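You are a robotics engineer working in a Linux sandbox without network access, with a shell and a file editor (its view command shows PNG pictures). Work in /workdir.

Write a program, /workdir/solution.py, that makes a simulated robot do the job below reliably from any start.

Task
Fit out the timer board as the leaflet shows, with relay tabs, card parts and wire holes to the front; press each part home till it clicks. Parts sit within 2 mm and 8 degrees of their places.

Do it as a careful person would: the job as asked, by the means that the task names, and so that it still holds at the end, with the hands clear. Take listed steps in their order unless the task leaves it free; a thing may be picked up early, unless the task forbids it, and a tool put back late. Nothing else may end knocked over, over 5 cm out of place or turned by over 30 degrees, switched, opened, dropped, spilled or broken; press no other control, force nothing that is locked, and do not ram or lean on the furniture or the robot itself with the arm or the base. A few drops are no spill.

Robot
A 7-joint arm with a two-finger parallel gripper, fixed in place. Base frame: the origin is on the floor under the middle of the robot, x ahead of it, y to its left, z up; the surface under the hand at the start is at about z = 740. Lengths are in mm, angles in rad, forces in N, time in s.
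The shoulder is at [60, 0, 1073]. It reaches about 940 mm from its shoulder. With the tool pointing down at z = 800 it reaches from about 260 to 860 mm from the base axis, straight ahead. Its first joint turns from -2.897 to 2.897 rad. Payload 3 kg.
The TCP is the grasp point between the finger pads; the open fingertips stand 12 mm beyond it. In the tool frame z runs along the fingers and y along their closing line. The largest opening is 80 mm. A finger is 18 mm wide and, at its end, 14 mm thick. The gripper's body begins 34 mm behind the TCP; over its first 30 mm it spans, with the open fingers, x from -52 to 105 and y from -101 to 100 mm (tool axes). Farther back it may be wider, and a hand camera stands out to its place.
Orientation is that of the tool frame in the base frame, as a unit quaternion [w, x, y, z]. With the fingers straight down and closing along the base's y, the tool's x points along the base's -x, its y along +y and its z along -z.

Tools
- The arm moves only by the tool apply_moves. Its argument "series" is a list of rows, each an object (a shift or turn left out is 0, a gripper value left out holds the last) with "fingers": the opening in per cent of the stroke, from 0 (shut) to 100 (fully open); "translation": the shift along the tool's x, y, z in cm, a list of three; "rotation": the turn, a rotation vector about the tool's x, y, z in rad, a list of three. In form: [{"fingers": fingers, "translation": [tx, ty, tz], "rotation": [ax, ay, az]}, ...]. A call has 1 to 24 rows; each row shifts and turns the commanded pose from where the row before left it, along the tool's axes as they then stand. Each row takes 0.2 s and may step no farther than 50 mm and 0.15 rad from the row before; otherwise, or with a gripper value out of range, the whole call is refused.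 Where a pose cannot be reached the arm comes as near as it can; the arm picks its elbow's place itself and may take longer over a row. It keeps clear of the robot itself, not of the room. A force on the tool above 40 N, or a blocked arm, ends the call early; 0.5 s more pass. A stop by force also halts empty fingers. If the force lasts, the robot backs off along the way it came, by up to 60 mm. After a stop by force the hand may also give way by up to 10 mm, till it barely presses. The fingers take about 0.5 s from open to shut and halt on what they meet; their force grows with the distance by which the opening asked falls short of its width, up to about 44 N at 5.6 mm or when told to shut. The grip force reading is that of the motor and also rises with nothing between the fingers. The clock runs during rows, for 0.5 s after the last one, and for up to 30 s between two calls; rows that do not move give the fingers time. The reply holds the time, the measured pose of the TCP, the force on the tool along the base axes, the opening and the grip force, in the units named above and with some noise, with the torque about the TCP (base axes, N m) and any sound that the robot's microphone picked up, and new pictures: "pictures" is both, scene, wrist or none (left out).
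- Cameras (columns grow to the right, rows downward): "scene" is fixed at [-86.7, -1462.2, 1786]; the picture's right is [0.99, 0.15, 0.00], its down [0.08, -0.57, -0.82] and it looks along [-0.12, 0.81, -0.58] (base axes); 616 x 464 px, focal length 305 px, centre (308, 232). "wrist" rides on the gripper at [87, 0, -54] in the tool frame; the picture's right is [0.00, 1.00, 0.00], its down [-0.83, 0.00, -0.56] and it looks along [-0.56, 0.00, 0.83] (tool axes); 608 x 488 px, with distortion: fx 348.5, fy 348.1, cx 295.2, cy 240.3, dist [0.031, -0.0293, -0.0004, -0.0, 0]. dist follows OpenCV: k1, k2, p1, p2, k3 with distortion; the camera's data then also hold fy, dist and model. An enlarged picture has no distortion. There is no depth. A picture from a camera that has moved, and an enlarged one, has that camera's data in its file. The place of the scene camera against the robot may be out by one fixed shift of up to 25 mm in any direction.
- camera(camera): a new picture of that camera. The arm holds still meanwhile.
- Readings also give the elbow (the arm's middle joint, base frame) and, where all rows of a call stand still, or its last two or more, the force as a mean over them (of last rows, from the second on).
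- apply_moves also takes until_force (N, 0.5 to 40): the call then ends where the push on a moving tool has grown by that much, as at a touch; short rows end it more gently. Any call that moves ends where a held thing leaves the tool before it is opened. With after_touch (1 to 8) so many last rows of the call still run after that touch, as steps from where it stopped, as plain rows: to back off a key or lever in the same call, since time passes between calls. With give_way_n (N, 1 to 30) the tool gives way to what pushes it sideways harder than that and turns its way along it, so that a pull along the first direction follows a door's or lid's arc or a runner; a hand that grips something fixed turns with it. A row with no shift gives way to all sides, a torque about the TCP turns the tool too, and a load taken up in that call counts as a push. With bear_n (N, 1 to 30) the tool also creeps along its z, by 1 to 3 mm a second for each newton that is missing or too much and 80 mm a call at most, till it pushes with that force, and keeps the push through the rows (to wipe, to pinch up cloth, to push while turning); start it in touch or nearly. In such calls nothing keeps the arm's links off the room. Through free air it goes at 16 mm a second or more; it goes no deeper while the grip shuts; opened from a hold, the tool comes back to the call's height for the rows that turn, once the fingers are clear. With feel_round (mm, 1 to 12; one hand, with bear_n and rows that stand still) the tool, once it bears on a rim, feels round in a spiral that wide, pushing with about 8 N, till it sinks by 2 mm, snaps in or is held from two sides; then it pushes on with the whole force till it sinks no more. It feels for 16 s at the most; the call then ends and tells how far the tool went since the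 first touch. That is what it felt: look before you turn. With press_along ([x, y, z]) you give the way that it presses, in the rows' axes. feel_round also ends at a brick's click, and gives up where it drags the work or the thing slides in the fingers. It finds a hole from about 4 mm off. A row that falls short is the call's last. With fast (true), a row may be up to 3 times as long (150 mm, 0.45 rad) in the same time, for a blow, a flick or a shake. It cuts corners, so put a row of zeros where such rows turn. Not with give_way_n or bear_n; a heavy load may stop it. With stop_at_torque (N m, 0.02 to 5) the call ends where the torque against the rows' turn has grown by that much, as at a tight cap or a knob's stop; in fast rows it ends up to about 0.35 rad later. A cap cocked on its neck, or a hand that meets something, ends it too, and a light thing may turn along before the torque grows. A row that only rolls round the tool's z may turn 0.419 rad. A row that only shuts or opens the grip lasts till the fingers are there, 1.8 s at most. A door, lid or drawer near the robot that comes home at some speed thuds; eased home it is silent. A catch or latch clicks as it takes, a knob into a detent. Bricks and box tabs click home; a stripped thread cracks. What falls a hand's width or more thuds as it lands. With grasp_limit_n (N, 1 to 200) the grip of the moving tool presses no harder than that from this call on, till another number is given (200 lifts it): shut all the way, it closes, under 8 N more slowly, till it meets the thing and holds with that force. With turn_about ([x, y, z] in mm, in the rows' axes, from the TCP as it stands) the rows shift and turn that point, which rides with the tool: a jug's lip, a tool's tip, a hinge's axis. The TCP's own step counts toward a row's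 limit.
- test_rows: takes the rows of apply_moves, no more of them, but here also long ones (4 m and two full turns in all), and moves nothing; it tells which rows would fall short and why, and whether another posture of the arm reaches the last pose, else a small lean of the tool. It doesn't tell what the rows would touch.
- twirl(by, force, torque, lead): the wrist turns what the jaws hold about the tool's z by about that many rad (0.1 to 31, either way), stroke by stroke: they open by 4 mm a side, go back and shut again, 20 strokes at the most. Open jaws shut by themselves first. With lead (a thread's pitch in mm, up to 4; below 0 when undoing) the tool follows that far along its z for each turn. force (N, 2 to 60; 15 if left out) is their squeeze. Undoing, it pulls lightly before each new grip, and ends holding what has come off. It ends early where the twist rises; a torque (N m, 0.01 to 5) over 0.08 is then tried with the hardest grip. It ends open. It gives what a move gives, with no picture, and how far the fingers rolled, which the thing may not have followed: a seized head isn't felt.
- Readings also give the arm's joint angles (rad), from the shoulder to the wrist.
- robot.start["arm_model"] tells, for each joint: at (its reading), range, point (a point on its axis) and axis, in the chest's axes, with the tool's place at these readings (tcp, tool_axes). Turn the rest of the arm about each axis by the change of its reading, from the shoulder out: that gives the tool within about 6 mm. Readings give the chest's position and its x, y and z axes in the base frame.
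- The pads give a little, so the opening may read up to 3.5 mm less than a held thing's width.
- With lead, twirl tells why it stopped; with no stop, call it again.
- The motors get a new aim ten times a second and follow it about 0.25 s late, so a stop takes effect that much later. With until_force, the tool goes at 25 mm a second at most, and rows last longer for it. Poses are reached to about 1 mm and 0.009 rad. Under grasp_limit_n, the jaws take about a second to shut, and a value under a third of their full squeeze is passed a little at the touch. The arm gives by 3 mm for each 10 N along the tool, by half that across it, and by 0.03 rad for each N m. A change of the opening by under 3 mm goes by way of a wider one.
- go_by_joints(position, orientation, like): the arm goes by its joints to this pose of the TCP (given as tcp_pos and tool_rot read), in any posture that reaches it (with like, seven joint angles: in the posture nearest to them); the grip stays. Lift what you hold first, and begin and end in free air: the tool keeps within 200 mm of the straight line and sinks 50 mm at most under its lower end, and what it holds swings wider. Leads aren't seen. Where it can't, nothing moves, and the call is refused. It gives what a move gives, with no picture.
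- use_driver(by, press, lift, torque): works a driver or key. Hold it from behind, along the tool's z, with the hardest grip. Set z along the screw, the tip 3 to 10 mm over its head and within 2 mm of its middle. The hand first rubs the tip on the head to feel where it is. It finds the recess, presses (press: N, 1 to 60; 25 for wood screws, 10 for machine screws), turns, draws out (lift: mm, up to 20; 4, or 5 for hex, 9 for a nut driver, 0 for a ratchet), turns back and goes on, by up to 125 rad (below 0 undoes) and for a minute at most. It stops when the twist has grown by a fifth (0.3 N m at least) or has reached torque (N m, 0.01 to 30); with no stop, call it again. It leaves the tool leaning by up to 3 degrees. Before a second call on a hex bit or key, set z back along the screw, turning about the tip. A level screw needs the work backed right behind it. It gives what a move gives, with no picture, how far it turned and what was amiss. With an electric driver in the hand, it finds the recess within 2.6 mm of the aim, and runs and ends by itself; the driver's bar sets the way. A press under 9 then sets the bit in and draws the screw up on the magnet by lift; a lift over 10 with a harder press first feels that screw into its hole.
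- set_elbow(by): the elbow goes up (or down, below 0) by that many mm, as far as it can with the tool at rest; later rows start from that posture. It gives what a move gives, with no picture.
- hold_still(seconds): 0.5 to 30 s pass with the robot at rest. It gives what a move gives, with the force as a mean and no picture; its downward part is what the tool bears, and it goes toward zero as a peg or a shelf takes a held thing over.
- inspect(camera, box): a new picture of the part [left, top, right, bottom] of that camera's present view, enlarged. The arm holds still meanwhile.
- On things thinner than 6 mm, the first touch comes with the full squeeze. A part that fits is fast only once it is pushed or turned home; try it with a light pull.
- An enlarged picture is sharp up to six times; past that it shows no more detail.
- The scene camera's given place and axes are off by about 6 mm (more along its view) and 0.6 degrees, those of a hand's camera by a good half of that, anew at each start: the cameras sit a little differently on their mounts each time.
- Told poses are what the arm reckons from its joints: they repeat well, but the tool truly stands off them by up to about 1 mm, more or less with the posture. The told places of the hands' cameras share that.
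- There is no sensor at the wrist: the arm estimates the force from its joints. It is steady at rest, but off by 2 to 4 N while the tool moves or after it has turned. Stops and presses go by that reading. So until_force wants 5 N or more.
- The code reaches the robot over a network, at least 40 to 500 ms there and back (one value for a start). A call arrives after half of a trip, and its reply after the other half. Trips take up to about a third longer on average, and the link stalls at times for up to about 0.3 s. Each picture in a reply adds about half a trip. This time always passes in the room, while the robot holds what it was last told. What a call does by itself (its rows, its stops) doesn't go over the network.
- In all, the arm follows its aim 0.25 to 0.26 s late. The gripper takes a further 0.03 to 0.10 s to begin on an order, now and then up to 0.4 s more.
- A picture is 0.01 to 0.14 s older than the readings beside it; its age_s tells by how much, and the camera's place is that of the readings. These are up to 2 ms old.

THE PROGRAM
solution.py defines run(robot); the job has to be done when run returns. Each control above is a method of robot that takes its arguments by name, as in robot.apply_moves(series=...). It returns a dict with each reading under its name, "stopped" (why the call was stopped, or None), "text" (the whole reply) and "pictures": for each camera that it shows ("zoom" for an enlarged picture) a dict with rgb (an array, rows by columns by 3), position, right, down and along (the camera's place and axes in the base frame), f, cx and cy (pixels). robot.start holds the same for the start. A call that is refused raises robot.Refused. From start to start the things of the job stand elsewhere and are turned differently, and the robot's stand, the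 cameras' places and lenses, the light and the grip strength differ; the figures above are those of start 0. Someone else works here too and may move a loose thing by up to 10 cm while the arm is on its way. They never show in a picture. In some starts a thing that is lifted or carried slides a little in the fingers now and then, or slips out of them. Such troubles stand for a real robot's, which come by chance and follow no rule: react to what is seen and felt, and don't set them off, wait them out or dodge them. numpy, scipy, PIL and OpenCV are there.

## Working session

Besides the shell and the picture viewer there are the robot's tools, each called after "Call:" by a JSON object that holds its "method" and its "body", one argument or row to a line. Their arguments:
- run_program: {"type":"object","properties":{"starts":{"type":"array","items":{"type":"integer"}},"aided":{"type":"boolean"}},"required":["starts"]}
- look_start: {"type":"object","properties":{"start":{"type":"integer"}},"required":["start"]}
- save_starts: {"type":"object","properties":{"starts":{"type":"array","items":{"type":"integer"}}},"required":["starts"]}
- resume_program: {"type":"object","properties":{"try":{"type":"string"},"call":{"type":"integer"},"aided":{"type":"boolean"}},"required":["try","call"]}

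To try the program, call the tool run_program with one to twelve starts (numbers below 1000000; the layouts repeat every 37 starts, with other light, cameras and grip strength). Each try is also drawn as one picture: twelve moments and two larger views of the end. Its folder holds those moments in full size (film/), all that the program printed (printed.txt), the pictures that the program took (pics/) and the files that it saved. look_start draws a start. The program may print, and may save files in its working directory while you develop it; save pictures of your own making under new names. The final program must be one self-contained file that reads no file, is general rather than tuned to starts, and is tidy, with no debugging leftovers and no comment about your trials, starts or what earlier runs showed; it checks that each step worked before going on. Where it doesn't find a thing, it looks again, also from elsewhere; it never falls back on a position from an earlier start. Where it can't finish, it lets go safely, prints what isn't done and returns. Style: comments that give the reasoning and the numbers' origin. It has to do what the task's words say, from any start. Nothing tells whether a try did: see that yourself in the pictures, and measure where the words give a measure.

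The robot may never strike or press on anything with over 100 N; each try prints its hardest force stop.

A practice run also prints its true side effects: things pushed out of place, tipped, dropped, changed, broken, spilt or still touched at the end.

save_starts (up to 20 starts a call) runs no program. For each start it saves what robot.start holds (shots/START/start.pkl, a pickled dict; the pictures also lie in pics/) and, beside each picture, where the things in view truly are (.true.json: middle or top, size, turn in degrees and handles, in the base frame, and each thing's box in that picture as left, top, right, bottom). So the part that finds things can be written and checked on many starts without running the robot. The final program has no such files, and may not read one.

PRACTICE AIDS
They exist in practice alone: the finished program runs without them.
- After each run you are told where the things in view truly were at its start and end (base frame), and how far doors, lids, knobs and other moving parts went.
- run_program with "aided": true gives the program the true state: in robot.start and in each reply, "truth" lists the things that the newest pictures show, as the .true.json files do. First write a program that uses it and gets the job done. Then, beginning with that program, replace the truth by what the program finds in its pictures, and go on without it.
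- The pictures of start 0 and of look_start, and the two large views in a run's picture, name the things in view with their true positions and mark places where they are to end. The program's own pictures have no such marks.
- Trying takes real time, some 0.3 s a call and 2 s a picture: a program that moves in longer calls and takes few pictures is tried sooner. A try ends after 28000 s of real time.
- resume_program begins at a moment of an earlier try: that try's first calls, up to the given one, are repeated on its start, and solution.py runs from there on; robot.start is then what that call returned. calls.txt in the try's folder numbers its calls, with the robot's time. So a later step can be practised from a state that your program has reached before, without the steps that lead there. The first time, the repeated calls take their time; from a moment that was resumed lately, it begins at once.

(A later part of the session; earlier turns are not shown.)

```bash
cd /workdir && cat src/80_job.py
```

```text
# ---------------------------------------------------------------------------------------------
# The job
# ---------------------------------------------------------------------------------------------
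class Job:
    def __init__(self, arm):
        self.arm, self.scene, self.surveys, self.grip = arm, None, 0, None

    def get_bearings(self):
        self.scene = Scene(self.arm)
        self.scene.get_bearings()

    def fit_part(self, steps):
        """Do the first of the steps left. Each round acts on what is seen then."""
        scene, name = self.scene, steps[0][0].name
        troubles, troubled, self.surveys = 0, False, 0
        for _ in range(24):
            tool = None
            try:
                if troubled:
                    self.free_hand()
                    # A lost part must be found first, and something may have been put in the way.
                    if troubles % 2 == 0 or any(scene.missing(kind) for kind, _ in steps):
                        scene.take_stock(scene.survey(troubles - 1))
                    troubled = False
                move = self.next_move(steps)
                if move is None:
                    break
                tool = move.start @ move.grip.tool
                self.pick(move)
                tool = move.end @ move.grip.tool
                if move.final:
                    self.press_home(move.end)
                    self.let_go()
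                    move.part.frame, move.part.seated = move.end, True
                    return
                self.set_down(move.end)
            except Trouble as trouble:
                print(f"{name}: {trouble}")
                troubles, troubled = troubles + 1, True
                if tool is not None:
                    scene.mishaps.append(tool)
                if troubles == 9:
                    break
        raise Trouble(f"the {name} couldn't be found, taken or pressed home")

    def next_move(self, steps):
        """What to move next: the step's part, or one in its way. Looks round if need be."""
        scene, (kind, seat) = self.scene, steps[0]
        goal = scene.board @ pose(seat)
        move = plan_ahead(scene, steps)
        while move is None:
            wanted = sorted(scene.loose(kind), key=lambda part: norm(part.frame - goal))
            for planner, part in itertools.product((plan, plan_fetching, plan_clearing), wanted):
                move = move or planner(scene, part, goal)
            if move or self.surveys == 4:
                break
            # It may have been taken for another of its colour, so those are all looked at anew.
            doubtful = [part for part in scene.loose() if part.kind in look_alikes(kind)]
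            scene.parts = [part for part in scene.parts if part not in doubtful]
            scene.take_stock(scene.survey(self.surveys))
            self.surveys += 1
        return move

    # -- picking

    def pick(self, move):
        arm, scene, part, grip = self.arm, self.scene, move.part, move.grip
        part.frame, self.grip, arm.sounds = move.start, grip, ""
        up = way_up(part.frame @ grip.tool)
        scene.travel(shifted(part.frame @ grip.tool, 30 * up), opening=grip.opening)
        # A last look, from the posture of the grasp: the part may have been moved meanwhile.
        shot = arm.zoom(part.middle, part.kind.size + 30)
        share, frame = refine([shot], part.kind, part.frame, [1.5, 1.5, 0.3, 0.01, 0.01, 0.05],
                              (2, 1, 0.5, 0.6), scene.around(part.middle, [part]))
        if share < FOUND or norm(carry(frame, part.kind.middle) - part.middle) > 4:
            self.look_again(part)
            raise Trouble("it isn't where it was")
        part.frame = frame
        tool = frame @ grip.tool
        arm.settle(shifted(tool, 20 * up))
        # 8 N is twice what the force reading may be off by while the tool moves.
        if arm.shift(-20 * up, step=3, until_force=8, rest=1) and arm.tool[2, 3] > tool[2, 3] + 1.5:
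            arm.shift(30 * up)
            self.look_again(part)
            raise Trouble("the hand met something on its way down")
        arm.settle(tool)
        if grip.deeper and move.route is None:
            arm.shift(-grip.deeper * Z, step=1, rest=1)
        arm.follow([], opening=0, rest=1)
        if not self.holds():
            arm.follow([], opening=grip.opening, rest=1)
            arm.shift(30 * up, step=8)
            self.look_again(part)
            raise Trouble("the fingers didn't close on it squarely")
        # The pads centre and square the part; only its place along their faces stays as it was.
        miss = (inv(arm.tool) @ tool)[:3, 3]
        scene.held, scene.in_hand = part, shifted(inv(grip.tool), miss * (1, 0, 1))
        free = move.route is None or self.slide(move.route)
        # The lift is guarded, so that a part which is caught on something isn't torn off it.
        if not free or arm.shift(20 * Z, step=4, until_force=25) or not self.holds():
            self.let_go()
            self.look_again(part)
            raise Trouble("it didn't come up with the hand")

    def slide(self, route):
        """Draw the held pin along a route of 1 mm steps. Returns whether it got to the end.

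        The pin drags with up to 20 N, and the arm yields 0.35 mm to each N. So each step aims that
        far ahead of where the hand is, and 3 mm more, in the direction that the route goes on.
        """
        arm, reached, level = self.arm, [-np.inf] * 4, (1, 1, 0)
        while self.holds():
            here = arm.tool[:3, 3]
            reached.append(norm(route - here, axis=1).argmin())
            if reached[-1] > len(route) - 4 or reached[-1] < reached[-5] + 2:   # there, or jammed
                break
            way = (route[min(reached[-1] + 4, len(route) - 1)] - here) * level
            lag = (arm.aim[:3, 3] - here) * level
            if arm.follow([shifted(arm.aim, way / norm(way) * min(norm(lag) + 3, 10) - lag)]):
                break
        arm.shift((arm.tool - arm.aim)[:3, 3] * level)
        return reached[-1] > len(route) - 4

    def holds(self):
        """Whether the opening suits the grip. The pads give, so it reads 1 to 2 mm too little."""
        width = self.grip.width
        if self.grip.rough:
            return EMPTY < self.arm.gap < width + 3.5
        return max(width - 2.8, EMPTY) < self.arm.gap < width + 0.5

    def look_again(self, part):
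        """Forget a part, and find whatever of its colour now lies there."""
        self.scene.parts.remove(part)
        self.scene.examine(part.middle, look_alikes(part.kind))

    # -- placing

    def see_in_hand(self):
        """Measure the held part's pose in the hand, where it may have slid down or swung."""
        arm, scene, kind = self.arm, self.scene, self.scene.held.kind
        if not self.holds():
            raise Trouble("it has slipped in the fingers")
        middle = carry(scene.in_hand, kind.middle)
        centred = shifted(scene.in_hand, -carry(scene.in_hand, kind.hold[3] * Z) * Y)
        shot = arm.zoom(carry(arm.tool, middle), kind.size + 25)
        blockers = scene.around(carry(arm.tool, middle))
        down = shot.tool[:3, :3].T @ -Z * (1, 0, 1)

        def match(guess, reaches):
            """The pads leave it a shift along their faces and a swing about their closing line."""
            def place(values, _=None):
                return shot.tool @ turned_about(middle, values[3] * Y) @ shifted(guess, values[:3])

            values, share = fit([shot], kind.solids, place, [0.7, 0.5, 1, 0.03], reaches, blockers)
            seen = inv(shot.tool) @ place(values)
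            # A changed pose must fit clearly better, the more so if it isn't just a slide down.
            shift = carry(seen, kind.middle) - middle
            doubt = (min(0.02 * norm(shift), 0.05) + 0.03 * abs(np.cross(shift, down)[1])
                     + norm(turn_vector(seen @ inv(centred))))
            return share - min(doubt, 0.2), seen

        guesses = [shifted(turned_about(4 * Z, swung * Y) @ centred, slid * down)
                   for slid in np.arange(-2, 13, 2) for swung in (-0.3, -0.15, 0, 0.15, 0.3)]
        guesses += [shifted(centred, aside * X) for aside in (-6, -4, -2, 2, 4, 6)]
        likely = sorted((match(guess, (1.2,)) for guess in guesses), key=first, reverse=True)[:4]
        guesses = [centred] + [guess for _, guess in likely]
        share, seen = max((match(guess, (1.5, 0.8, 0.4, 0.5)) for guess in guesses), key=first)
        if share < 0.15:
            raise Trouble("it can't be made out in the fingers")
        scene.in_hand = seen

    def hover(self, goal):
        """Hold the part over a pose, checked by eye. Returns the tool's pose that puts it there."""
        scene = self.scene
        for _ in range(3):
            planned = goal @ inv(scene.in_hand)
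            scene.travel(shifted(planned, 22 * Z))      # its foot then clears any rim by 10 mm
            if not self.grip.rough:
                self.see_in_hand()
            tool, obstacles = goal @ inv(scene.in_hand), scene.obstacles()
            if (obstacles.clearance(HAND, tool) < 1
                    or obstacles.clearance(finger_solids(self.grip.opening - 2), tool) < -1):
                raise Trouble("as it is held now, the hand would be in the way")
            if norm(turn_vector(tool @ inv(planned))) < 0.1:
                break
        return tool

    def local_offset(self, goal):
        """The arm's own error varies by 1 mm with its posture; the board, seen now, shows it."""
        arm, scene, here = self.arm, self.scene, pose(goal[:3, 3])
        blockers = [solid for part in scene.parts if part is not scene.held
                    for solid in part.solids]
        blockers += moved(scene.held.kind.solids, arm.tool @ scene.in_hand)
        values, share = fit([arm.look()], moved(BOARD, inv(here) @ scene.board),
                            lambda v, _: nudged(here, v), [0.7, 0.7, 0.5, 0.002, 0.002, 0.003],
                            (1.5, 1, 0.6, 0.6), blockers)
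        return values[:3] * (share > 0.3)

    def press_home(self, goal):
        arm, part = self.arm, self.scene.held
        for hardest in (30, 36):        # under the 40 N at which the robot stops by itself
            try:
                tool = self.hover(goal)
            except Trouble:
                # A part that slips right over its seat can drop in and click home by itself.
                if "snap" in arm.sounds and norm((arm.tool @ self.scene.in_hand - goal)[:2, 3]) < 5:
                    return
                raise
            tool = shifted(tool, self.local_offset(goal))
            arm.settle(shifted(tool, 13 * Z))
            # The catches give at 10 to 20 N, and the arm yields 1 mm to each 2 N. A harder push
            # follows only where the part has gone into its socket, not where it stands on the rim.
            arm.shift(-25 * Z, step=1.2, until_force=9 if part.kind is SINK else 21)
            entered = arm.tool[2, 3] < tool[2, 3] + 5
            if part.kind is not SINK and entered and "snap" not in arm.sounds:
                arm.shift(-22 * Z, step=1.2, until_force=hardest)
            short = arm.tool[2, 3] - tool[2, 3]
            arm.shift(max(arm.tool[2, 3] - arm.aim[2, 3] - 1, 0) * Z, step=3, rest=1)   # ease off
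            # The heat sink has no catch: it is home once it has sunk into its 5 mm deep frame.
            if short < 2 if part.kind is SINK else "snap" in arm.sounds:
                return
            print(f"{part.kind.name}: no click, {short:.1f} mm short")
            arm.shift((22 - short) * Z, step=3)
            if short < -2:              # it has stood on the rim, and slid up between the pads
                slid = (RIM - BOARD_TOP - short) * arm.tool[2, :3] * (1, 0, 1)
                self.scene.in_hand = shifted(self.scene.in_hand, slid)
        raise Trouble("it doesn't click home")

    def set_down(self, goal):
        arm, part = self.arm, self.scene.held
        tool = self.hover(goal)
        arm.settle(shifted(tool, 12 * Z))
        arm.shift(-13 * Z, step=1.2, until_force=6, rest=1)
        if arm.tool[2, 3] > tool[2, 3] + (10 if self.grip.rough else 5):
            arm.shift(20 * Z, step=4)
            raise Trouble("it met something as it was set down")
        self.let_go()
        self.look_again(part)

    def let_go(self):
        arm, scene = self.arm, self.scene
        if arm.gap > EMPTY:
            scene.held.frame = arm.tool @ scene.in_hand
        scene.held = None
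        arm.follow([], opening=self.grip.opening, rest=1)
        arm.shift(30 * way_up(arm.tool), step=8)

    def free_hand(self):
        """After trouble: leave what the fingers still hold on a free spot, lowered to a touch."""
        arm, scene, part = self.arm, self.scene, self.scene.held
        if part is None:
            return
        self.grip = Grip(inv(scene.in_hand), arm.gap + 1, rough=self.grip.rough)
        if arm.gap > EMPTY:
            try:
                _, goal = cheapest_rest(scene, part, [self.grip], np.zeros(1))
                if goal is not None:
                    self.set_down(goal)
            except Trouble as trouble:
                print(f"{part.kind.name}: {trouble}")
        if scene.held is None:
            return
        if arm.gap > EMPTY:             # held in no known way: lower it from an upright hand
            spot = carry(scene.board, free_spots(scene, scene.obstacles(), arm.tool[:3, 3])[0])
            scene.travel(pose(spot + 75 * Z, tool_rotation(heading_of(scene.board) + np.pi)))
            arm.shift(-65 * Z, step=3, until_force=6)
            self.let_go()
            self.look_again(part)
        else:
            scene.parts.remove(part)
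            scene.held = None
            arm.follow([], opening=OPEN / 2, rest=1)

    def withdraw(self):
        """Hand empty, open, and well above the board."""
        self.free_hand()
        self.scene.look_at((0, -40, 35), 0, 0.2, 350)


def persist(action):
    """Try something up to three times."""
    for _ in range(2):
        try:
            return action()
        except Trouble as trouble:
            print(f"Trying again: {trouble}")
    return action()


def run(robot):
    job, steps = Job(Arm(robot)), list(STEPS)
    # A fit that finds nothing to work on ends in a ValueError; the hand is withdrawn then too.
    failures = (Trouble, robot.Refused, ValueError)
    try:
        persist(job.get_bearings)
        while steps:
            job.fit_part(steps)
            steps.pop(0)
        print("All parts are fitted.")
    except failures as trouble:
        print(f"Stopped: {trouble}. Not fitted: {', '.join(kind.name for kind, _ in steps)}.")
    try:
        if job.scene:
            persist(job.withdraw)
    except failures as trouble:
        print(f"The hand couldn't be withdrawn: {trouble}.")
```

```bash
cd /workdir && for f in dev/stuck.py dev/exp3.py; do echo "=== $f"; cat $f; done; ls runs | awk -F_ '{print $1}' | sort -u | tr '\n' ' '; echo; ls runs | grep -E "^01[2-9]|^02[0-6]" | tr '\n' ' '
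```

```text
=== dev/stuck.py
src=open('dev/plantest.py').read().split("if __name__")[0]; exec(src)
K=5
im=np.full((220*K,300*K,3),255,np.uint8)
def px(p): return np.int32(np.c_[(p[:,0]+150)*K,(110-p[:,1])*K])
for s in BOARD:
    if s.opaque: cv2.polylines(im,[cv2.convexHull(px(s.corners))],True,(0,0,0),1)
for s in range(37):
    sc=any_scene(s)
    for p in sc.parts:
        q=carry(inv(sc.board),p.middle)
        if abs(q[0])<135 and abs(q[1])<85:
            print(s,'real' if hasattr(sc,'real') else '',p.kind.name,desc(sc,p.frame))
            if p.kind is PIN:
                c=tuple(px(q[None])[0]); cv2.circle(im,c,int(6.5*K),(0,120,255),2); cv2.putText(im,str(s),(c[0]-10,c[1]+5),0,0.6,(255,0,0),2)
cv2.imwrite('/tmp/m.jpg',im)
=== dev/exp3.py
np.set_printoptions(suppress=True,precision=1)
def run(robot):
    B=np.array([[-0.0016742479462331056, 0.9999985984459251, 0.0, 655.8657099366781], [-0.9999985984459251, -0.0016742479462331062, 0.0, -149.804307253409], [0.0, 0.0, 1.0, 739.4135201468788], [0.0, 0.0, 0.0, 1.0]]); arm=Arm(robot); arm.opening=0
    def rep(tag): print(tag,carry(inv(B),arm.tool[:3,3]),arm.force@B[:3,:3],arm.gap,arm.sounds,arm.reply['stopped'] or '')
    def pic(): robot.inspect(camera='wrist',box=[170,250,420,450])
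    z=carry(inv(B),arm.tool[:3,3])[2]
    def go(x,y,dz=0):
        arm.follow(arm.line(arm.aim,B@pose((x,y,z+dz),tool_rotation(np.pi/2)),3),rest=2); rep((x,y))
    pic(); go(-55,-31)
    for x in (-70,-85,-100,-108,-112,-116,-120,-124,-128):
        go(x,-31)
        if x<-105: pic()
    go(-128,-31,8); pic(); go(-128,-31,25); pic()
002 004 005 006 007 008 009 010 011 012 013 014 015 016 017 018 019 020 021 022 023 024 025 026 027 028 029 030 031 032 
012_start1 012_start15 012_start16 012_start17 012_start18 012_start21 012_start35 012_start4 012_start5 012_start6 012_start7 012_start8 013_start1 014_start1 015_start8 016_start1 016_start17 016_start18 016_start21 016_start25 016_start33 016_start4 016_start5 016_start6 016_start8 017_start10 017_start11 017_start13 017_start15 017_start19 017_start2 017_start20 017_start22 017_start23 017_start3 017_start5 017_start9 018_start24 018_start25 018_start26 018_start27 018_start28 018_start29 018_start30 018_start32 018_start33 018_start34 018_start36 018_start5 019_start1 019_start12 019_start17 019_start18 019_start21 019_start24 019_start27 019_start30 019_start34 019_start4 019_start6 019_start8 020_start0 020_start10 020_start11 020_start16 020_start2 020_start20 020_start22 020_start26 020_start28 020_start3 021_start22 022_start22 023_start10 023_start11 023_start13 023_start16 023_start2 023_start20 023_start22 023_start28 023_start31 023_start9 024_start37 024_start38 024_start39 024_start40 024_start41 024_start42 024_start43 024_start44 024_start45 024_start46 024_start47 024_start48 025_start49 025_start50 026_start1 026_start13 026_start26 026_start8 
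```

```bash
cd /workdir && cat src/20_models.py
```

```text
# ---------------------------------------------------------------------------------------------
# Shapes of the kit and the hand, measured from calibrated close-up pictures and by touch.
# The board's frame: origin on the bench under its middle, x to the right, y to the back, z up.
# A part's frame: origin in the middle of its foot, z up, its front towards -y.
# ---------------------------------------------------------------------------------------------
BOARD_TOP, RIM = 20, 28                 # heights of the board's face and of its sockets' rims
SINK_AT = (70, 42)
CARD_SLOTS = ((-76, 54), (-8, 54))
FUSE_CLIPS = ((70, -14), (70, -50))
RELAY_SOCKETS = ((-88, 0), (-50, 0), (-12, 0))
BLOCK_SOCKETS = ((-90, -54), (-54, -54), (-8, -54))
STUCK_FOOT = 8.5                        # height of a pin's tip when its stem is through the board
POLE = 7.62                             # pitch of a terminal block's poles

# The rack and the tray are screwed down beside the board. Their nests: where a part's foot rests.
RACK_X, TRAY_X = -235, 232
CARD_NESTS = [(RACK_X, y, 5.4) for y in (-3.5, 46.5)]
FUSE_NESTS = [(TRAY_X, y, 10.9) for y in (11.5, 49.5)]
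PIN_NESTS = [(RACK_X + dx, -65.1, 7.2) for dx in (-22, 22)]
BENCH_LEFT, BENCH_RIGHT, BENCH_FRONT = -405, 400, -200


def board_solids():
    x, y = SINK_AT
    solids = [box(0, 0, 230, 150, BOARD_TOP - 1.6, BOARD_TOP, "green", radius=3)]
    solids += [box(*slot, 51.5, 9, BOARD_TOP, 29, "light") for slot in CARD_SLOTS]
    solids += [box(*socket, 23.5, 29.6, BOARD_TOP, RIM, "dark") for socket in RELAY_SOCKETS]
    for poles, socket in enumerate(BLOCK_SOCKETS, 2):
        size = (poles * POLE + 2.3, 12.3)
        solids += [box(*socket, *size, BOARD_TOP, RIM),
                   top_mark(oblong(*socket, *size), RIM, "light")]
    solids += [top_mark(oblong(x, y, 26, 18, 4.5), RIM + 0.3, "light"),     # paste on the chip
               box(x, y, 40, 30, BOARD_TOP, RIM)]
    for side in (-1, 1):                # the heat sink's posts and frame, and the fuse clips
        solids += [top_mark(oblong(x + 30 * side, y, 14, 14, 2), RIM + 0.1, "light"),
                   top_mark(circle(x + 30 * side, y, 4.5), RIM + 0.1, "dark"),
                   box(x + 30 * side, y, 14, 14, BOARD_TOP, RIM),
                   box(x, y + 20 * side, 82, 2, BOARD_TOP, 33),
                   box(x + 40 * side, y, 2, 42, BOARD_TOP, 33)]
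        solids += [box(cx + 15.8 * side, cy, 11.5, 15.5, BOARD_TOP, 31.5) for cx, cy in FUSE_CLIPS]
    capacitors = [box(24, cy, 8, 8, BOARD_TOP, 30.5, radius=3) for cy in (-6, -30)]
    screws = [box(sx, sy, 7, 7, BOARD_TOP, 21.5) for sx in (-108, 108) for sy in (-68, 68)]
    return solids + capacitors + screws


BOARD = board_solids()
UNDER_BOARD = box(0, 0, 228, 148, 0, BOARD_TOP - 1.6)
BASES = [box(0, 0, 264, 160, 0, 8), UNDER_BOARD]
BASES += [box(x, -15.5, 100, 180, 0, 5) for x in (RACK_X, TRAY_X)]
FIXTURES = BASES + [box(RACK_X, PIN_NESTS[0][1], 70, 22, 5, 18.2)]          # and the nests
FIXTURES += [box(x, y, 52, 10, 5, 13.5) for x, y, _ in CARD_NESTS]
FIXTURES += [box(x + dx, y, 12, 17, 5, 16.5) for dx in (-16, 16) for x, y, _ in FUSE_NESTS]
FIXTURES += [box(TRAY_X + dx, y, width, 13, 5, 13)
             for dx, y, width in ((-23, -36, 19), (21, -36, 26), (0, -80, 34))]
FIXTURES += [box(700, 100, 470, 900, 0, 150)]       # room for whatever is on the next table
BENCH = box(0, 100, 1000, 620, -50, 0)

# The leaflet is a 420 mm wide sheet that leans back from its foot edge, where its frame lies.
# It can slide, so the wedge that the hand keeps clear of is 4 mm larger.
LEAFLET = Solid([(x, y + dy, z) for x in (-210, 210) for y, z in ((0, 1.5), (190, 265))
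                 for dy in (0, 3)], "light")
LEAFLET_STAND = Solid([(x, y, z) for x in (-214, 214) for y, z in ((-6, 0), (189, 271), (260, 0))])


class Kind:
    """A kind of thing. The first of its solids is its body.

    `hold` is the piece of that which is gripped: width, depth, height, and z of its middle.
    `twins` are the motions that leave it looking and fitting the same. `flips` are the half turns
    that only leave its coloured outline the same.
    """

    def __init__(self, name, hue, solids, hold=None, round_about=None, two_way=False,
                 flip_axes=()):
        self.name, self.hue, self.solids, self.hold = name, hue, solids, hold
        self.round_about = round_about
        self.corners = corners_of([solid for solid in solids if solid.opaque])
        low, high = self.corners.min(0), self.corners.max(0)
        self.middle, self.size = (low + high) / 2, norm(high - low)
        centre = (solids[0].corners.min(0) + solids[0].corners.max(0)) / 2
        self.flips = [np.eye(4)] + [turned_about(centre, np.pi * axis) for axis in flip_axes]
        self.twins = [pose(rotation=turn(angle * Z)) for angle in ((0, np.pi) if two_way else (0,))]
        if round_about is not None:
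            self.twins = [turned_about(self.middle, angle * round_about) @ twin
                          for angle in np.arange(24) * np.pi / 12 for twin in self.twins]


def relay_kind(hue):
    sole = at_height(oblong(0, 0, 15.4, 21.4), 0)           # of its chamfered black foot
    solids = [box(0, 0, 21.5, 28, 8, 40, hue, radius=1.5, bevel=0.8),
              Solid(np.vstack([sole, box(0, 0, 18, 24, 2, 8).corners]), "dark"),
              box(0, -9.3, 12, 6, 40, 41.2, "not " + hue, radius=1.2)]      # the tab
    return Kind(f"{hue} relay", hue, solids, (21.5, 28, 22, 29), flip_axes=(X, Y, Z))


def block_kind(name, poles):
    width = poles * POLE
    solids = [box(0, 0, width, 13, 8, 23, "lime", bevel=0.5),
              box(0, 0, width - 2.2, 7.6, 0.4, 8, "lime")]
    for x in (np.arange(poles) - (poles - 1) / 2) * POLE:
        solids += [top_mark(circle(x, 2, 4.7), 23.2, "not green"),              # screw
                   side_mark(oblong(x, 14.7, 4.5, 6.1), -6.55, "not green")]    # wire hole
    return Kind(f"{name} terminal block", "lime", solids, (width, 13, 15, 15.5), flip_axes=(Z,))


def card_kind(name, hue, components):
    """`components` holds the (x, width, thickness, foot, top) of the larger ones on its front."""
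    solids = [box(0, 0, 56, 1.6, 9.3, 50, hue), box(0, 0, 44, 1.6, 0, 9.3)]
    solids += [box(x, -0.8 - thick / 2, width, thick, foot, top, "not " + hue)
               for x, width, thick, foot, top in components]
    solids += [side_mark(oblong(x, 34.2, 2, 4), -0.85, "not " + hue) for x in range(-20, 21, 8)]
    return Kind(f"{hue} {name} card", hue, solids, (56, 1.6, 16, 42), flip_axes=(Z,))


def sink_kind():
    plate = [top_mark(oblong(0, 0, 76, 36, 1.5), 3.8, "any")]
    plate += [top_mark(circle(x, 0, 5.3), 3.8, "dark") for x in (-30, 30)]
    solids = [box(0, 0, 36, 36, 3.8, 25.9), box(0, 0, 76, 36, 0, 3.8, radius=1.5)]
    solids += plate + moved(plate, turned_about(1.9 * Z, np.pi * X))    # from above and from below
    solids += [top_mark(oblong(0, 4.28 * fin, 36, 1.7), 26, "light") for fin in range(-4, 5)]
    for sign in (-1, 1):                # the ends of its base and fins show its lean in the hand
        solids += [end_mark(oblong(0, 1.9, 33, 3.8), 38.05 * sign, "any")]
        solids += [end_mark(oblong(4.28 * fin, 14.9, 1.7, 22.2), 18.05 * sign, "any")
                   for fin in (-4, 0, 4)]
        solids += [side_mark(oblong(0, z, width, height), 18.05 * sign, "any")
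                   for z, width, height in ((1.9, 73, 3.8), (14.9, 36, 22.2))]
    return Kind("heat sink", None, solids, (36, 36, 24, 14), two_way=True)


def fuse_kind():
    def ring(x, diameter):
        return at_height(circle(0, 5.15, diameter), x)[:, [2, 0, 1]]
    solids = [Solid(np.vstack([ring(-10, 9.8), ring(10, 9.8)]), "any")]
    for end in (-1, 1):                 # a metal cap with a bevelled end face
        cap = np.vstack([ring(10 * end, 10.3), ring(18.3 * end, 10.3), ring(19 * end, 9)])
        solids += [Solid(cap, "any"), Solid(ring(19.05 * end, 9), "any", facing=end * X)]
    return Kind("fuse", None, solids, (38, 9.8, 0, 5.15), round_about=X, two_way=True)


SINK, FUSE = sink_kind(), fuse_kind()
PIN = Kind("push pin", "orange", [turned_piece([(11, 13), (22, 13), (23, 11)], "orange"),
                                  turned_piece([(0, 2), (2.2, 4), (11, 4)], "orange")],
           (13, 13, 10, 17), round_about=Z)
RED_CARD = card_kind("display", "red", [(0, 36, 5.2, 12.5, 28.4)])
PURPLE_CARD = card_kind("logic", "purple", [(-6, 30, 2.2, 15, 22.6), (19.2, 5, 2.4, 13, 25)])
CARDS = [RED_CARD, PURPLE_CARD]
BLUE_RELAY, YELLOW_RELAY = relay_kind("blue"), relay_kind("yellow")
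BLOCKS = [block_kind("short", 2), block_kind("medium", 3), block_kind("long", 4)]
BALL = [(24 + 16.3 * np.sin(a), 32.6 * np.cos(a)) for a in np.linspace(-1.4, 1.4, 15)]
DISH = Kind("dish with a ball", "red",  # not of the kit: it is only found to be kept clear of
            [turned_piece(BALL, "red"), turned_piece([(0, 72), (19, 72)])], round_about=Z)
KINDS = [SINK, PIN, RED_CARD, PURPLE_CARD, FUSE, BLUE_RELAY, YELLOW_RELAY, *BLOCKS, DISH]

# The leaflet's steps 2 to 7, in order: each part with the place of its foot when it is home.
STEPS = [(SINK, (*SINK_AT, RIM))]
STEPS += [(PIN, (SINK_AT[0] + dx, SINK_AT[1], RIM + 4 - 11)) for dx in (-30, 30)]
STEPS += [(kind, (*slot, BOARD_TOP)) for kind, slot in zip(CARDS, CARD_SLOTS)]
STEPS += [(FUSE, (*clips, 23.3)) for clips in FUSE_CLIPS]
STEPS += [(kind, (*socket, BOARD_TOP))
          for kind, socket in zip((BLUE_RELAY, YELLOW_RELAY, BLUE_RELAY), RELAY_SOCKETS)]
STEPS += [(kind, (*socket, BOARD_TOP)) for kind, socket in zip(BLOCKS, BLOCK_SOCKETS)]

# The hand, in the tool's frame. The camera's place is from the robot's description; calibration
# finds the rest. Behind the fingers: the body, a bar on one side, the camera, and the wrist.
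CAMERA_ON_TOOL = pose((86.8, 0, -53.6), turn(-0.5972 * Y) @ turn(np.pi / 2 * Z))
HAND = [box(0, 0, 64, 204, -112, -34), box(-26, 0, 52, 92, -112, -44.5),
        Solid([(x, y, z) for y in (-22, 22)
               for x, z in ((30, -48.5), (96, -48.5), (110, -66), (110, -112), (30, -112))]),
        box(0, 0, 112, 112, -280, -112, radius=45)]


@functools.lru_cache(64)
def finger_solids(gap, oversize=0.0):
    """Each finger is a pad, 18 mm wide and 14.7 thick, on a shank that flares outwards."""
    def piece(side, levels):
        return Solid([(x, side * (gap / 2 + y), z) for z, inner, outer, half in levels
                      for y in (inner - oversize, outer + oversize)
                      for x in (-half - oversize, half + oversize)])
    return [piece(side, levels) for side in (-1, 1) for levels in (
        [(12 - oversize, 0, 14.7, 9), (-7, 0, 14.7, 9)],
        [(-5, 3.5, 15.5, 9.2), (-22, 8.5, 26, 11), (-60, 8.5, 26, 11)])]
```

```bash
cd /workdir && for d in 013_start1 014_start1 015_start8 021_start22 022_start22; do echo "== $d"; head -n 45 runs/$d/printed.txt | cut -c1-170; done; echo; cat dev/exp1.py dev/exp2.py | cut -c1-220
```

```text
== 013_start1
['stopped', 'text', 'clock', 'tcp_pos', 'tool_rot', 'force', 'mean force', 'torque', 'finger_gap', 'grip_force', 'joint angles', 'elbow', "joints allow a turn about the t
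start [0. 0. 0.] [0.  1.4 0.4] [  0.  80. 190.] 11.8 35.8 None None
2 [-0.1 -0.1  0.1] [ 0.6  2.  -3.6] [110. 190. 150.] 11.8 35.8 None None
4 [-0.2 -1.1  0. ] [ 0.8  2.5 -8.4] [130.  80.  90.] 11.8 35.9 None None
6 [ 0.2 -0.7  0.1] [ -1.7  -2.4 -16.7] [ 30.  80. 100.] 11.8 35.8 None None
8 [ 0.1 -0.7  0.1] [ -1.7  -0.9 -21.4] [-30.  40.  40.] 11.8 36.1 None None
10 [-0.2 -0.8  0.2] [ -0.1   1.  -25.3] [-20.  40.  10.] 11.8 36.4 None None
12 [-0.2 -0.8  1. ] [ -0.5  -0.5 -27.8] [ 10. 130.  30.] 11.8 36.3 None None
14 [-0.3 -0.6  3.3] [ -0.9  -1.6 -28.2] [ 110.   90. -140.] 11.2 35.4 None None
16 [-0.4 -0.8  5. ] [ -2.    0.3 -27.8] [ -20.  -10. -250.] 11.2 35.9 None None
18 [ 4.8  2.9 25.8] [-0.6 -0.1  1.7] [ 110. -170.   80.] 0.0 25.2 None stopped in row 4: the held thing left the tool; the commanded pose is now the measured one
hold [ 4.4  2.6 25. ] [-0.8 -0.7 -0.6] [ -80. -150.  100.] 0.0 25.6 None None
hold [ 4.4  2.6 25. ] [-0.9 -0.3 -0.6] [-30. -30.  80.] 0.0 25.2 None None
hold [ 4.4  2.6 25. ] [-0.5 -0.1 -0.3] [-70. -70. 130.] 0.0 25.8 None None
== 014_start1
x p [ 1.5 -0.7  0.2] r [-0.1 -0.1  0.1] F [-7.   2.1  0.4] T [  0. -14. -11.] 11.8 36.1  
x p [ 3.8 -1.  -0.1] r [-0.1 -0.1  0.1] F [-7.   1.5  1.8] T [ -7. -14.   2.] 11.8 35.9  
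x p [ 4.2 -1.  -0.1] r [-0.1 -0.3 -0.3] F [-13.9   0.6   0.6] T [ -4.  -5. -30.] 11.8 35.9  
x p [ 4.4 -1.1  0. ] r [ 0.  -0.6 -0.7] F [-24.5   2.2   0.7] T [  3.  -7. -42.] 11.8 35.7  
x p [ 4.8 -0.9  0. ] r [ 0.  -0.9 -1.1] F [-33.2   4.4   3.8] T [  6. -22. -61.] 11.5 36.1  
-x p [ 4.7 -1.   0.1] r [-0.  -0.8 -0.7] F [-25.    1.4   1.8] T [ -0. -13. -48.] 11.8 35.9  
-x p [ 4.4 -1.1  0.1] r [ 0.  -0.5 -0.3] F [-14.    1.3   0.3] T [  6. -15. -17.] 11.8 35.8  
-x p [ 4.2 -1.1  0.1] r [-0.1 -0.1 -0. ] F [-3.3  0.3  0.2] T [  4. -27.  10.] 11.8 35.6  
-x p [ 3.7 -0.9  0.2] r [-0.   0.1  0.1] F [ 3.1  0.2 -0.9] T [17. -7. 16.] 11.8 35.6  
-x p [ 1.3 -0.8  0.2] r [-0.1  0.3  0.1] F [ 9.2 -0.5 -1.4] T [18. -4.  5.] 11.8 36.4  
twist p [1.3 0.3 0.2] r [0.  0.4 8.5] F [ 6.   1.2 -1. ] T [ 18. -12.   2.] 11.5 36.0  
twist p [1.9 1.3 0.1] r [-0.4  0.3 17.1] F [ 7.2  4.1 -1.6] T [  5. -20. -13.] 11.8 36.2  
twist p [2.3 2.9 0.1] r [-0.4  0.3 25.5] F [ 9.6  3.6 -3. ] T [-6.  3.  4.] 11.8 35.9  
twist p [1.8 2.1 0.2] r [-0.3  0.4 17. ] F [ 6.6  3.8 -0.7] T [  9.  -0. -11.] 11.8 36.1  
twist p [ 1.1  1.3 -0. ] r [-0.   0.2  8.5] F [ 6.7  2.8 -1. ] T [ 15.  -7. -13.] 11.8 35.8  
twist p [0.2 0.3 0.1] r [ 0.  -0.1  0.1] F [ 3.5  1.3 -0.6] T [ 23. -17.  -1.] 11.8 36.6  
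pitch p [ 1.2 -0.2  0.6] r [-0.3 -5.4  0.1] F [ 0.1  1.7 -0.8] T [13.  4.  2.] 11.8 36.3  
pitch p [ 2.7 -0.5  1.1] r [  0.1 -11.4  -0.1] F [-2.   1.8  0.6] T [  8. -11.   5.] 11.8 36.1  
pitch p [ 3.7 -0.8  1.3] r [  0.  -16.7  -0.1] F [-1.9  1.5  1.4] T [29. 18. 12.] 11.5 35.9  
pitch p [ 4.7 -0.8  0.9] r [  0.3 -22.3  -0.2] F [-2.8  1.1  0.2] T [14. 29.  6.] 11.5 35.9  
pitch p [ 3.9 -0.6  0.7] r [  0.2 -17.3  -0.1] F [-0.1 -2.4  0.9] T [ -6. -21.  -3.] 11.5 36.0  
pitch p [ 2.9 -0.5  0.2] r [  0.  -11.7  -0.1] F [ 1.5  0.7 -0.4] T [  8. -22.  10.] 11.5 36.1  
pitch p [ 1.6 -0.4 -0. ] r [-0.2 -5.7 -0.1] F [ 1.4 -0.7 -0. ] T [ 10. -30.   9.] 11.5 36.1  
pitch p [ 0.4 -0.3 -0.6] r [ 0.   0.3 -0.1] F [ 5.9  1.6 -3.4] T [ 19. -22.  -6.] 11.8 36.1  
== 015_start8
(-55, -31) [-53.9 -31.8  34.4] [ 3.6 -2.1  1. ] 11.7  
(-70, -31) [-63.8 -31.4  34.6] [16.5 -0.2 -0.4] 11.7  
(-85, -31) [-79.  -31.2  34.4] [16.2 -0.4 -0.7] 11.7  
(-100, -31) [-94.  -31.   34.5] [16.2 -0.1 -0.1] 11.7  
(-108, -31) [-102.   -31.1   34.4] [16.6 -1.  -0.3] 11.7  
(-112, -31) [-107.1  -31.4   34.4] [12.7 -0.5  0.1] 11.7  
(-116, -31) [-111.5  -31.5   34.4] [12.8  0.6  0.1] 11.7  
(-120, -31) [-115.8  -31.4   34.5] [11.4  0.5 -0.9] 11.7  
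(-124, -31) [-123.8  -30.9   34.4] [ 0.6 -0.4 -0.1] 11.7  
(-128, -31) [-128.5  -31.2   34.2] [ 0.8 -0.1 -0.8] 11.7  
(-128, -31) [-128.2  -31.2   42.9] [ 1.4 -0.6 -1.1] 11.7  
(-128, -31) [-128.4  -31.2   59.4] [-0.  -0.1 -1.4] 11.7  
== 021_start22
['stopped', 'text', 'clock', 'tcp_pos', 'tool_rot', 'force', 'torque', 'finger_gap', 'grip_force', 'joint angles', 'elbow', 'out of reach, approached as far as the arm ca
[2.424, 0.531, -1.883, 2.258, 0.565, 1.127, -0.367] [ 450.   300.5 1049.9] orce: 0.0
joint angles: [2.424, 0.531, -1.883, 2.258, 0.565, 1.127, -0.367]
elbow: [7.9, 150.1, 1357.9]
joints allow a turn about the tool's z of: [2.793, -3.491]
chest position: [-0.0, -0.0, 1072.9]
chest axes: [[1.0, 0.0, 0.0], [0.0, 1.0, 0.0], [0.0, 0.0, 1.0]]
stops so far: 3, the hardest at 46 N
[2.424, 0.529, -1.883, 2.258, 0.565, 1.127, -0.367] [ 450.   300.5 1049.9]
== 022_start22
[1.422, 0.665, -0.04, 1.641, 2.85, -0.572, -2.311]
[1.417, 0.634, -0.035, 1.663, 2.843, -0.565, -2.306] [220.83185198 553.09199512 868.94010138] True
[1.255, -0.487, 0.063, 2.429, 0.031, 1.196, 0.108] [ 156.33185198  389.79199512 1120.34010138] clock: 1846.6
tcp_pos: [156.7, 389.7, 1120.6]
tool_rot: [0.001, -0.561, 0.828, 0.001]
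force: [0.4, 2.3, 3.4]
torque: [-0.36, 0.03, -0.03]
finger_gap: 79.4
grip_force: 0.0
joint angles: [1.255, -0.487,
[0.916, -0.145, -0.255, 2.288, -0.047, 0.997, 0.089] [ 449.83185198  299.49199512 1049.24010138]

np.set_printoptions(suppress=True,linewidth=170,precision=2)
def run(robot):
    robot=Recorder(robot)
    try: exp(robot)
    finally: robot.save()
def setup(robot):
    arm=Arm(robot)
    board=find_board(arm); ahead=heading_of(board)+np.pi/2; survey=[]; close=[]; things={}
    def note():
        for x in robot.log[-1][2].get('truth',[]): things[(x['name'],tuple(np.round(np.array(x['centre'])/3)))]=x
    robot.tag='survey'
    for x in (-270,0,270):
        arm.go(viewing_pose(carry(board,(x,-35,0)),ahead,0.35,400),picture=True); survey.append(arm.shot); note()
    robot.tag='cal'
    for h,p,d in ((-1.3,0.35,240),(-0.7,-0.1,230),(0,0.5,220),(0,-0.3,240),(0.7,0.1,200),(1.5,0.35,240)):
        arm.go(viewing_pose(carry(board,(0,-5,25)),ahead+h,p,d),picture=True); close.append(arm.shot); note()
    measure_colour_cast(arm.camera,survey,board)
    board=calibrate(arm.camera,survey+close,board)
    return arm,board,list(things.values())
def exp(robot):
    arm,board,T=setup(robot); bh=heading_of(board)
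    names={SINK:'sink',PIN:'pin',RED_CARD:'red disp',PURPLE_CARD:'purple',FUSE:'fuse',BLUE_RELAY:'blue relay',YELLOW_RELAY:'yellow relay',BLOCKS[0]:'short',BLOCKS[1]:'medium',BLOCKS[2]:'long'}
    ZG={SINK:22,PIN:25.5,RED_CARD:48,PURPLE_CARD:48,FUSE:12,BLUE_RELAY:36,YELLOW_RELAY:36,BLOCKS[0]:22,BLOCKS[1]:22,BLOCKS[2]:22}
    for n,(kind,seat) in enumerate(STEPS):
        c=[x for x in T if names[kind] in x['name']]
        if not c: print('no',kind.name); continue
        x=c[0]; T.remove(x); h=kind.corners[:,2].max()
        P=pose(np.array(x['centre'])-(0,0,h/2),turn(Z*np.radians(x['yaw'])))
        if kind in(PIN,FUSE): P[:3,:3]=board[:3,:3]
        if kind is PIN: P[:3,:3]=turn(Z*(bh+np.pi/2))
        mid=carry(P,kind.middle); az=np.arctan2(mid[1],mid[0]); shots=[]
        for dh in (-0.6,0.6):
            robot.tag=None; arm.go(viewing_pose(mid,az+dh,0,215)); robot.tag=('close',n); shots.append(arm.zoom(mid,110))
        sp=[2,2,2,.05,.05,.05] if 'card' in kind.name else [2,2,2,.002,.002,.05]
        v,share=fit(shots,kind.solids,lambda v,_:nudged(P,v),sp,(3,2,1,0.5,0.5)); P=nudged(P,v)
        print(f'== {n} {kind.name} fit',v[:3],np.degrees(v[3:]),round(share,2),'foot',(inv(board)@P)[:3,3])
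        home=board@pose(seat)
        best=None
        for side in ((np.pi,) if kind is FUSE or kind is PIN else (0,np.pi)):
            G=pose((0,0,ZG[kind]),tool_rotation(side))
            c=abs(heading_and_lean(P@G)[0]-az-0.79)
            if arm.posture(P@G) is not None and arm.posture(home@G) is not None and (best is None or c<best[0]): best=(c,G)
        if best is None: print('no grasp'); continue
        G=best[1]; tool=P@G; safe=board[2,3]+140
        def up(t): t=t.copy(); t[2,3]=safe; return t
        robot.tag=None
        arm.go(up(tool),shifted(tool,30*Z),opening=kind.body[1]+10); arm.settle(shifted(tool,30*Z))
        robot.tag=('pre',n); arm.zoom(mid,80); robot.tag=None
        s=arm.shift(-30*Z,until_force=8,rest=1); arm.settle(tool)
        arm.follow([],opening=0,rest=1)
        held=inv(arm.tool)@P; print('grip',s,arm.gap,arm.reply['grip_force'],'err',(arm.tool-tool)[:3,3],arm.force)
        arm.go(up(arm.aim),up(home@G)); 
        held=pose((held[0,3],0,held[2,3]),G[:3,:3].T)
        hover=shifted(home@inv(held),17*Z); arm.go(hover); arm.settle(hover)
        robot.tag=('hand',n); s1=arm.zoom(carry(arm.tool@held,(0,0,h/2-6)),h+35); robot.tag=('hover',n); s2=arm.look(); robot.tag=None
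        v,share=fit([s1],kind.solids,lambda v,s:s.tool@nudged(held,v),[1,.5,1,.01,.03,.01],(2,1,0.5,0.3,0.3)); held=nudged(held,v)
        blk=moved(kind.solids,s2.tool@held)
        w,sh2=fit([s2],BOARD,lambda v,_:nudged(board,v),[1,1,1,.002,.002,.003],(1.5,1,0.6,0.6),blockers=blk); B=nudged(board,w)
        print('hand',v[:3],np.degrees(v[3:]),round(share,2),'board',w[:3],np.degrees(w[3:]),round(sh2,2),'gap',arm.gap)
        goal=B@pose(seat)@inv(held); arm.settle(shifted(goal,12*Z),0.2)
        f0=arm.force; rows=[]; arm.sounds=''
        for k in range(22):
            s=arm.follow([shifted(arm.aim,-(2 if k<3 else 1)*Z)],rest=2)
            d=(inv(B)@arm.tool)[:3,3]-(inv(B)@goal)[:3,3]; f=arm.force-f0
            rows.append(f"{d[2]:.1f}/{f[2]:.0f}"+(f"[{arm.reply.get('sound')}]" if arm.reply.get('sound') else ''))
            if 'click' in arm.reply['text']: rows.append('CLICK'); 
            if f[2]>24 or s: break
        print(' '.join(rows),'lat',d[:2],f[:2],s)
        if n==0: print(arm.reply['text'],list(arm.reply))
        robot.tag=('in',n); arm.zoom(carry(home,(0,0,h/2)),h+35); robot.tag=None
        arm.shift(Z*max(f[2]-3,0)*0.3); arm.follow([],opening=kind.body[1]+8,rest=2); arm.go(up(arm.aim))
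np.set_printoptions(suppress=True,linewidth=170,precision=2)
def run(robot):
    arm=Arm(robot); board=find_board(arm); bh=heading_of(board)
    for h,th,z0 in ((np.pi,0,20),(np.pi,45,25),(np.pi,55,32),(np.pi,65,42),(np.pi,73,50),(0,-20,25),(0,-30,33),(0,-42,55)):
        R=tool_rotation(bh+h,np.radians(th)); p=carry(board,(-240,-160,0)); p[2]=740
        hi=pose(p+130*Z,R); lo=pose(p+(z0+6)*Z,R)
        try: arm.go(hi,lo,opening=20)
        except Trouble as e: print(e); arm.shift(60*Z); continue
        s=arm.shift(-(z0)*Z,step=1.5,until_force=6)
        arm.follow([],rest=3)
        t=arm.tool; print(th,'z',round(t[2,3]-740,1),'tilt',np.degrees(angle_between(t[:3,2],-Z)).round(1),'F',arm.force,arm.reply['torque'],bool(s),'q',np.array(arm.reply['joint angles']),'mine',arm.posture(lo))
        if th in(65,-30):
            r=robot.start['pictures']['scene']; d=t[:3,3]+60*Z-np.array(r['position']); u=r['cx']+r['f']*d@r['right']/(d@r['along']); v=r['cy']+r['f']*d@r['down']/(d@r['along'])
            robot.inspect(camera='scene',box=[int(u-60),int(v-45),int(u+60),int(v+45)])
        arm.shift(110*Z)
```

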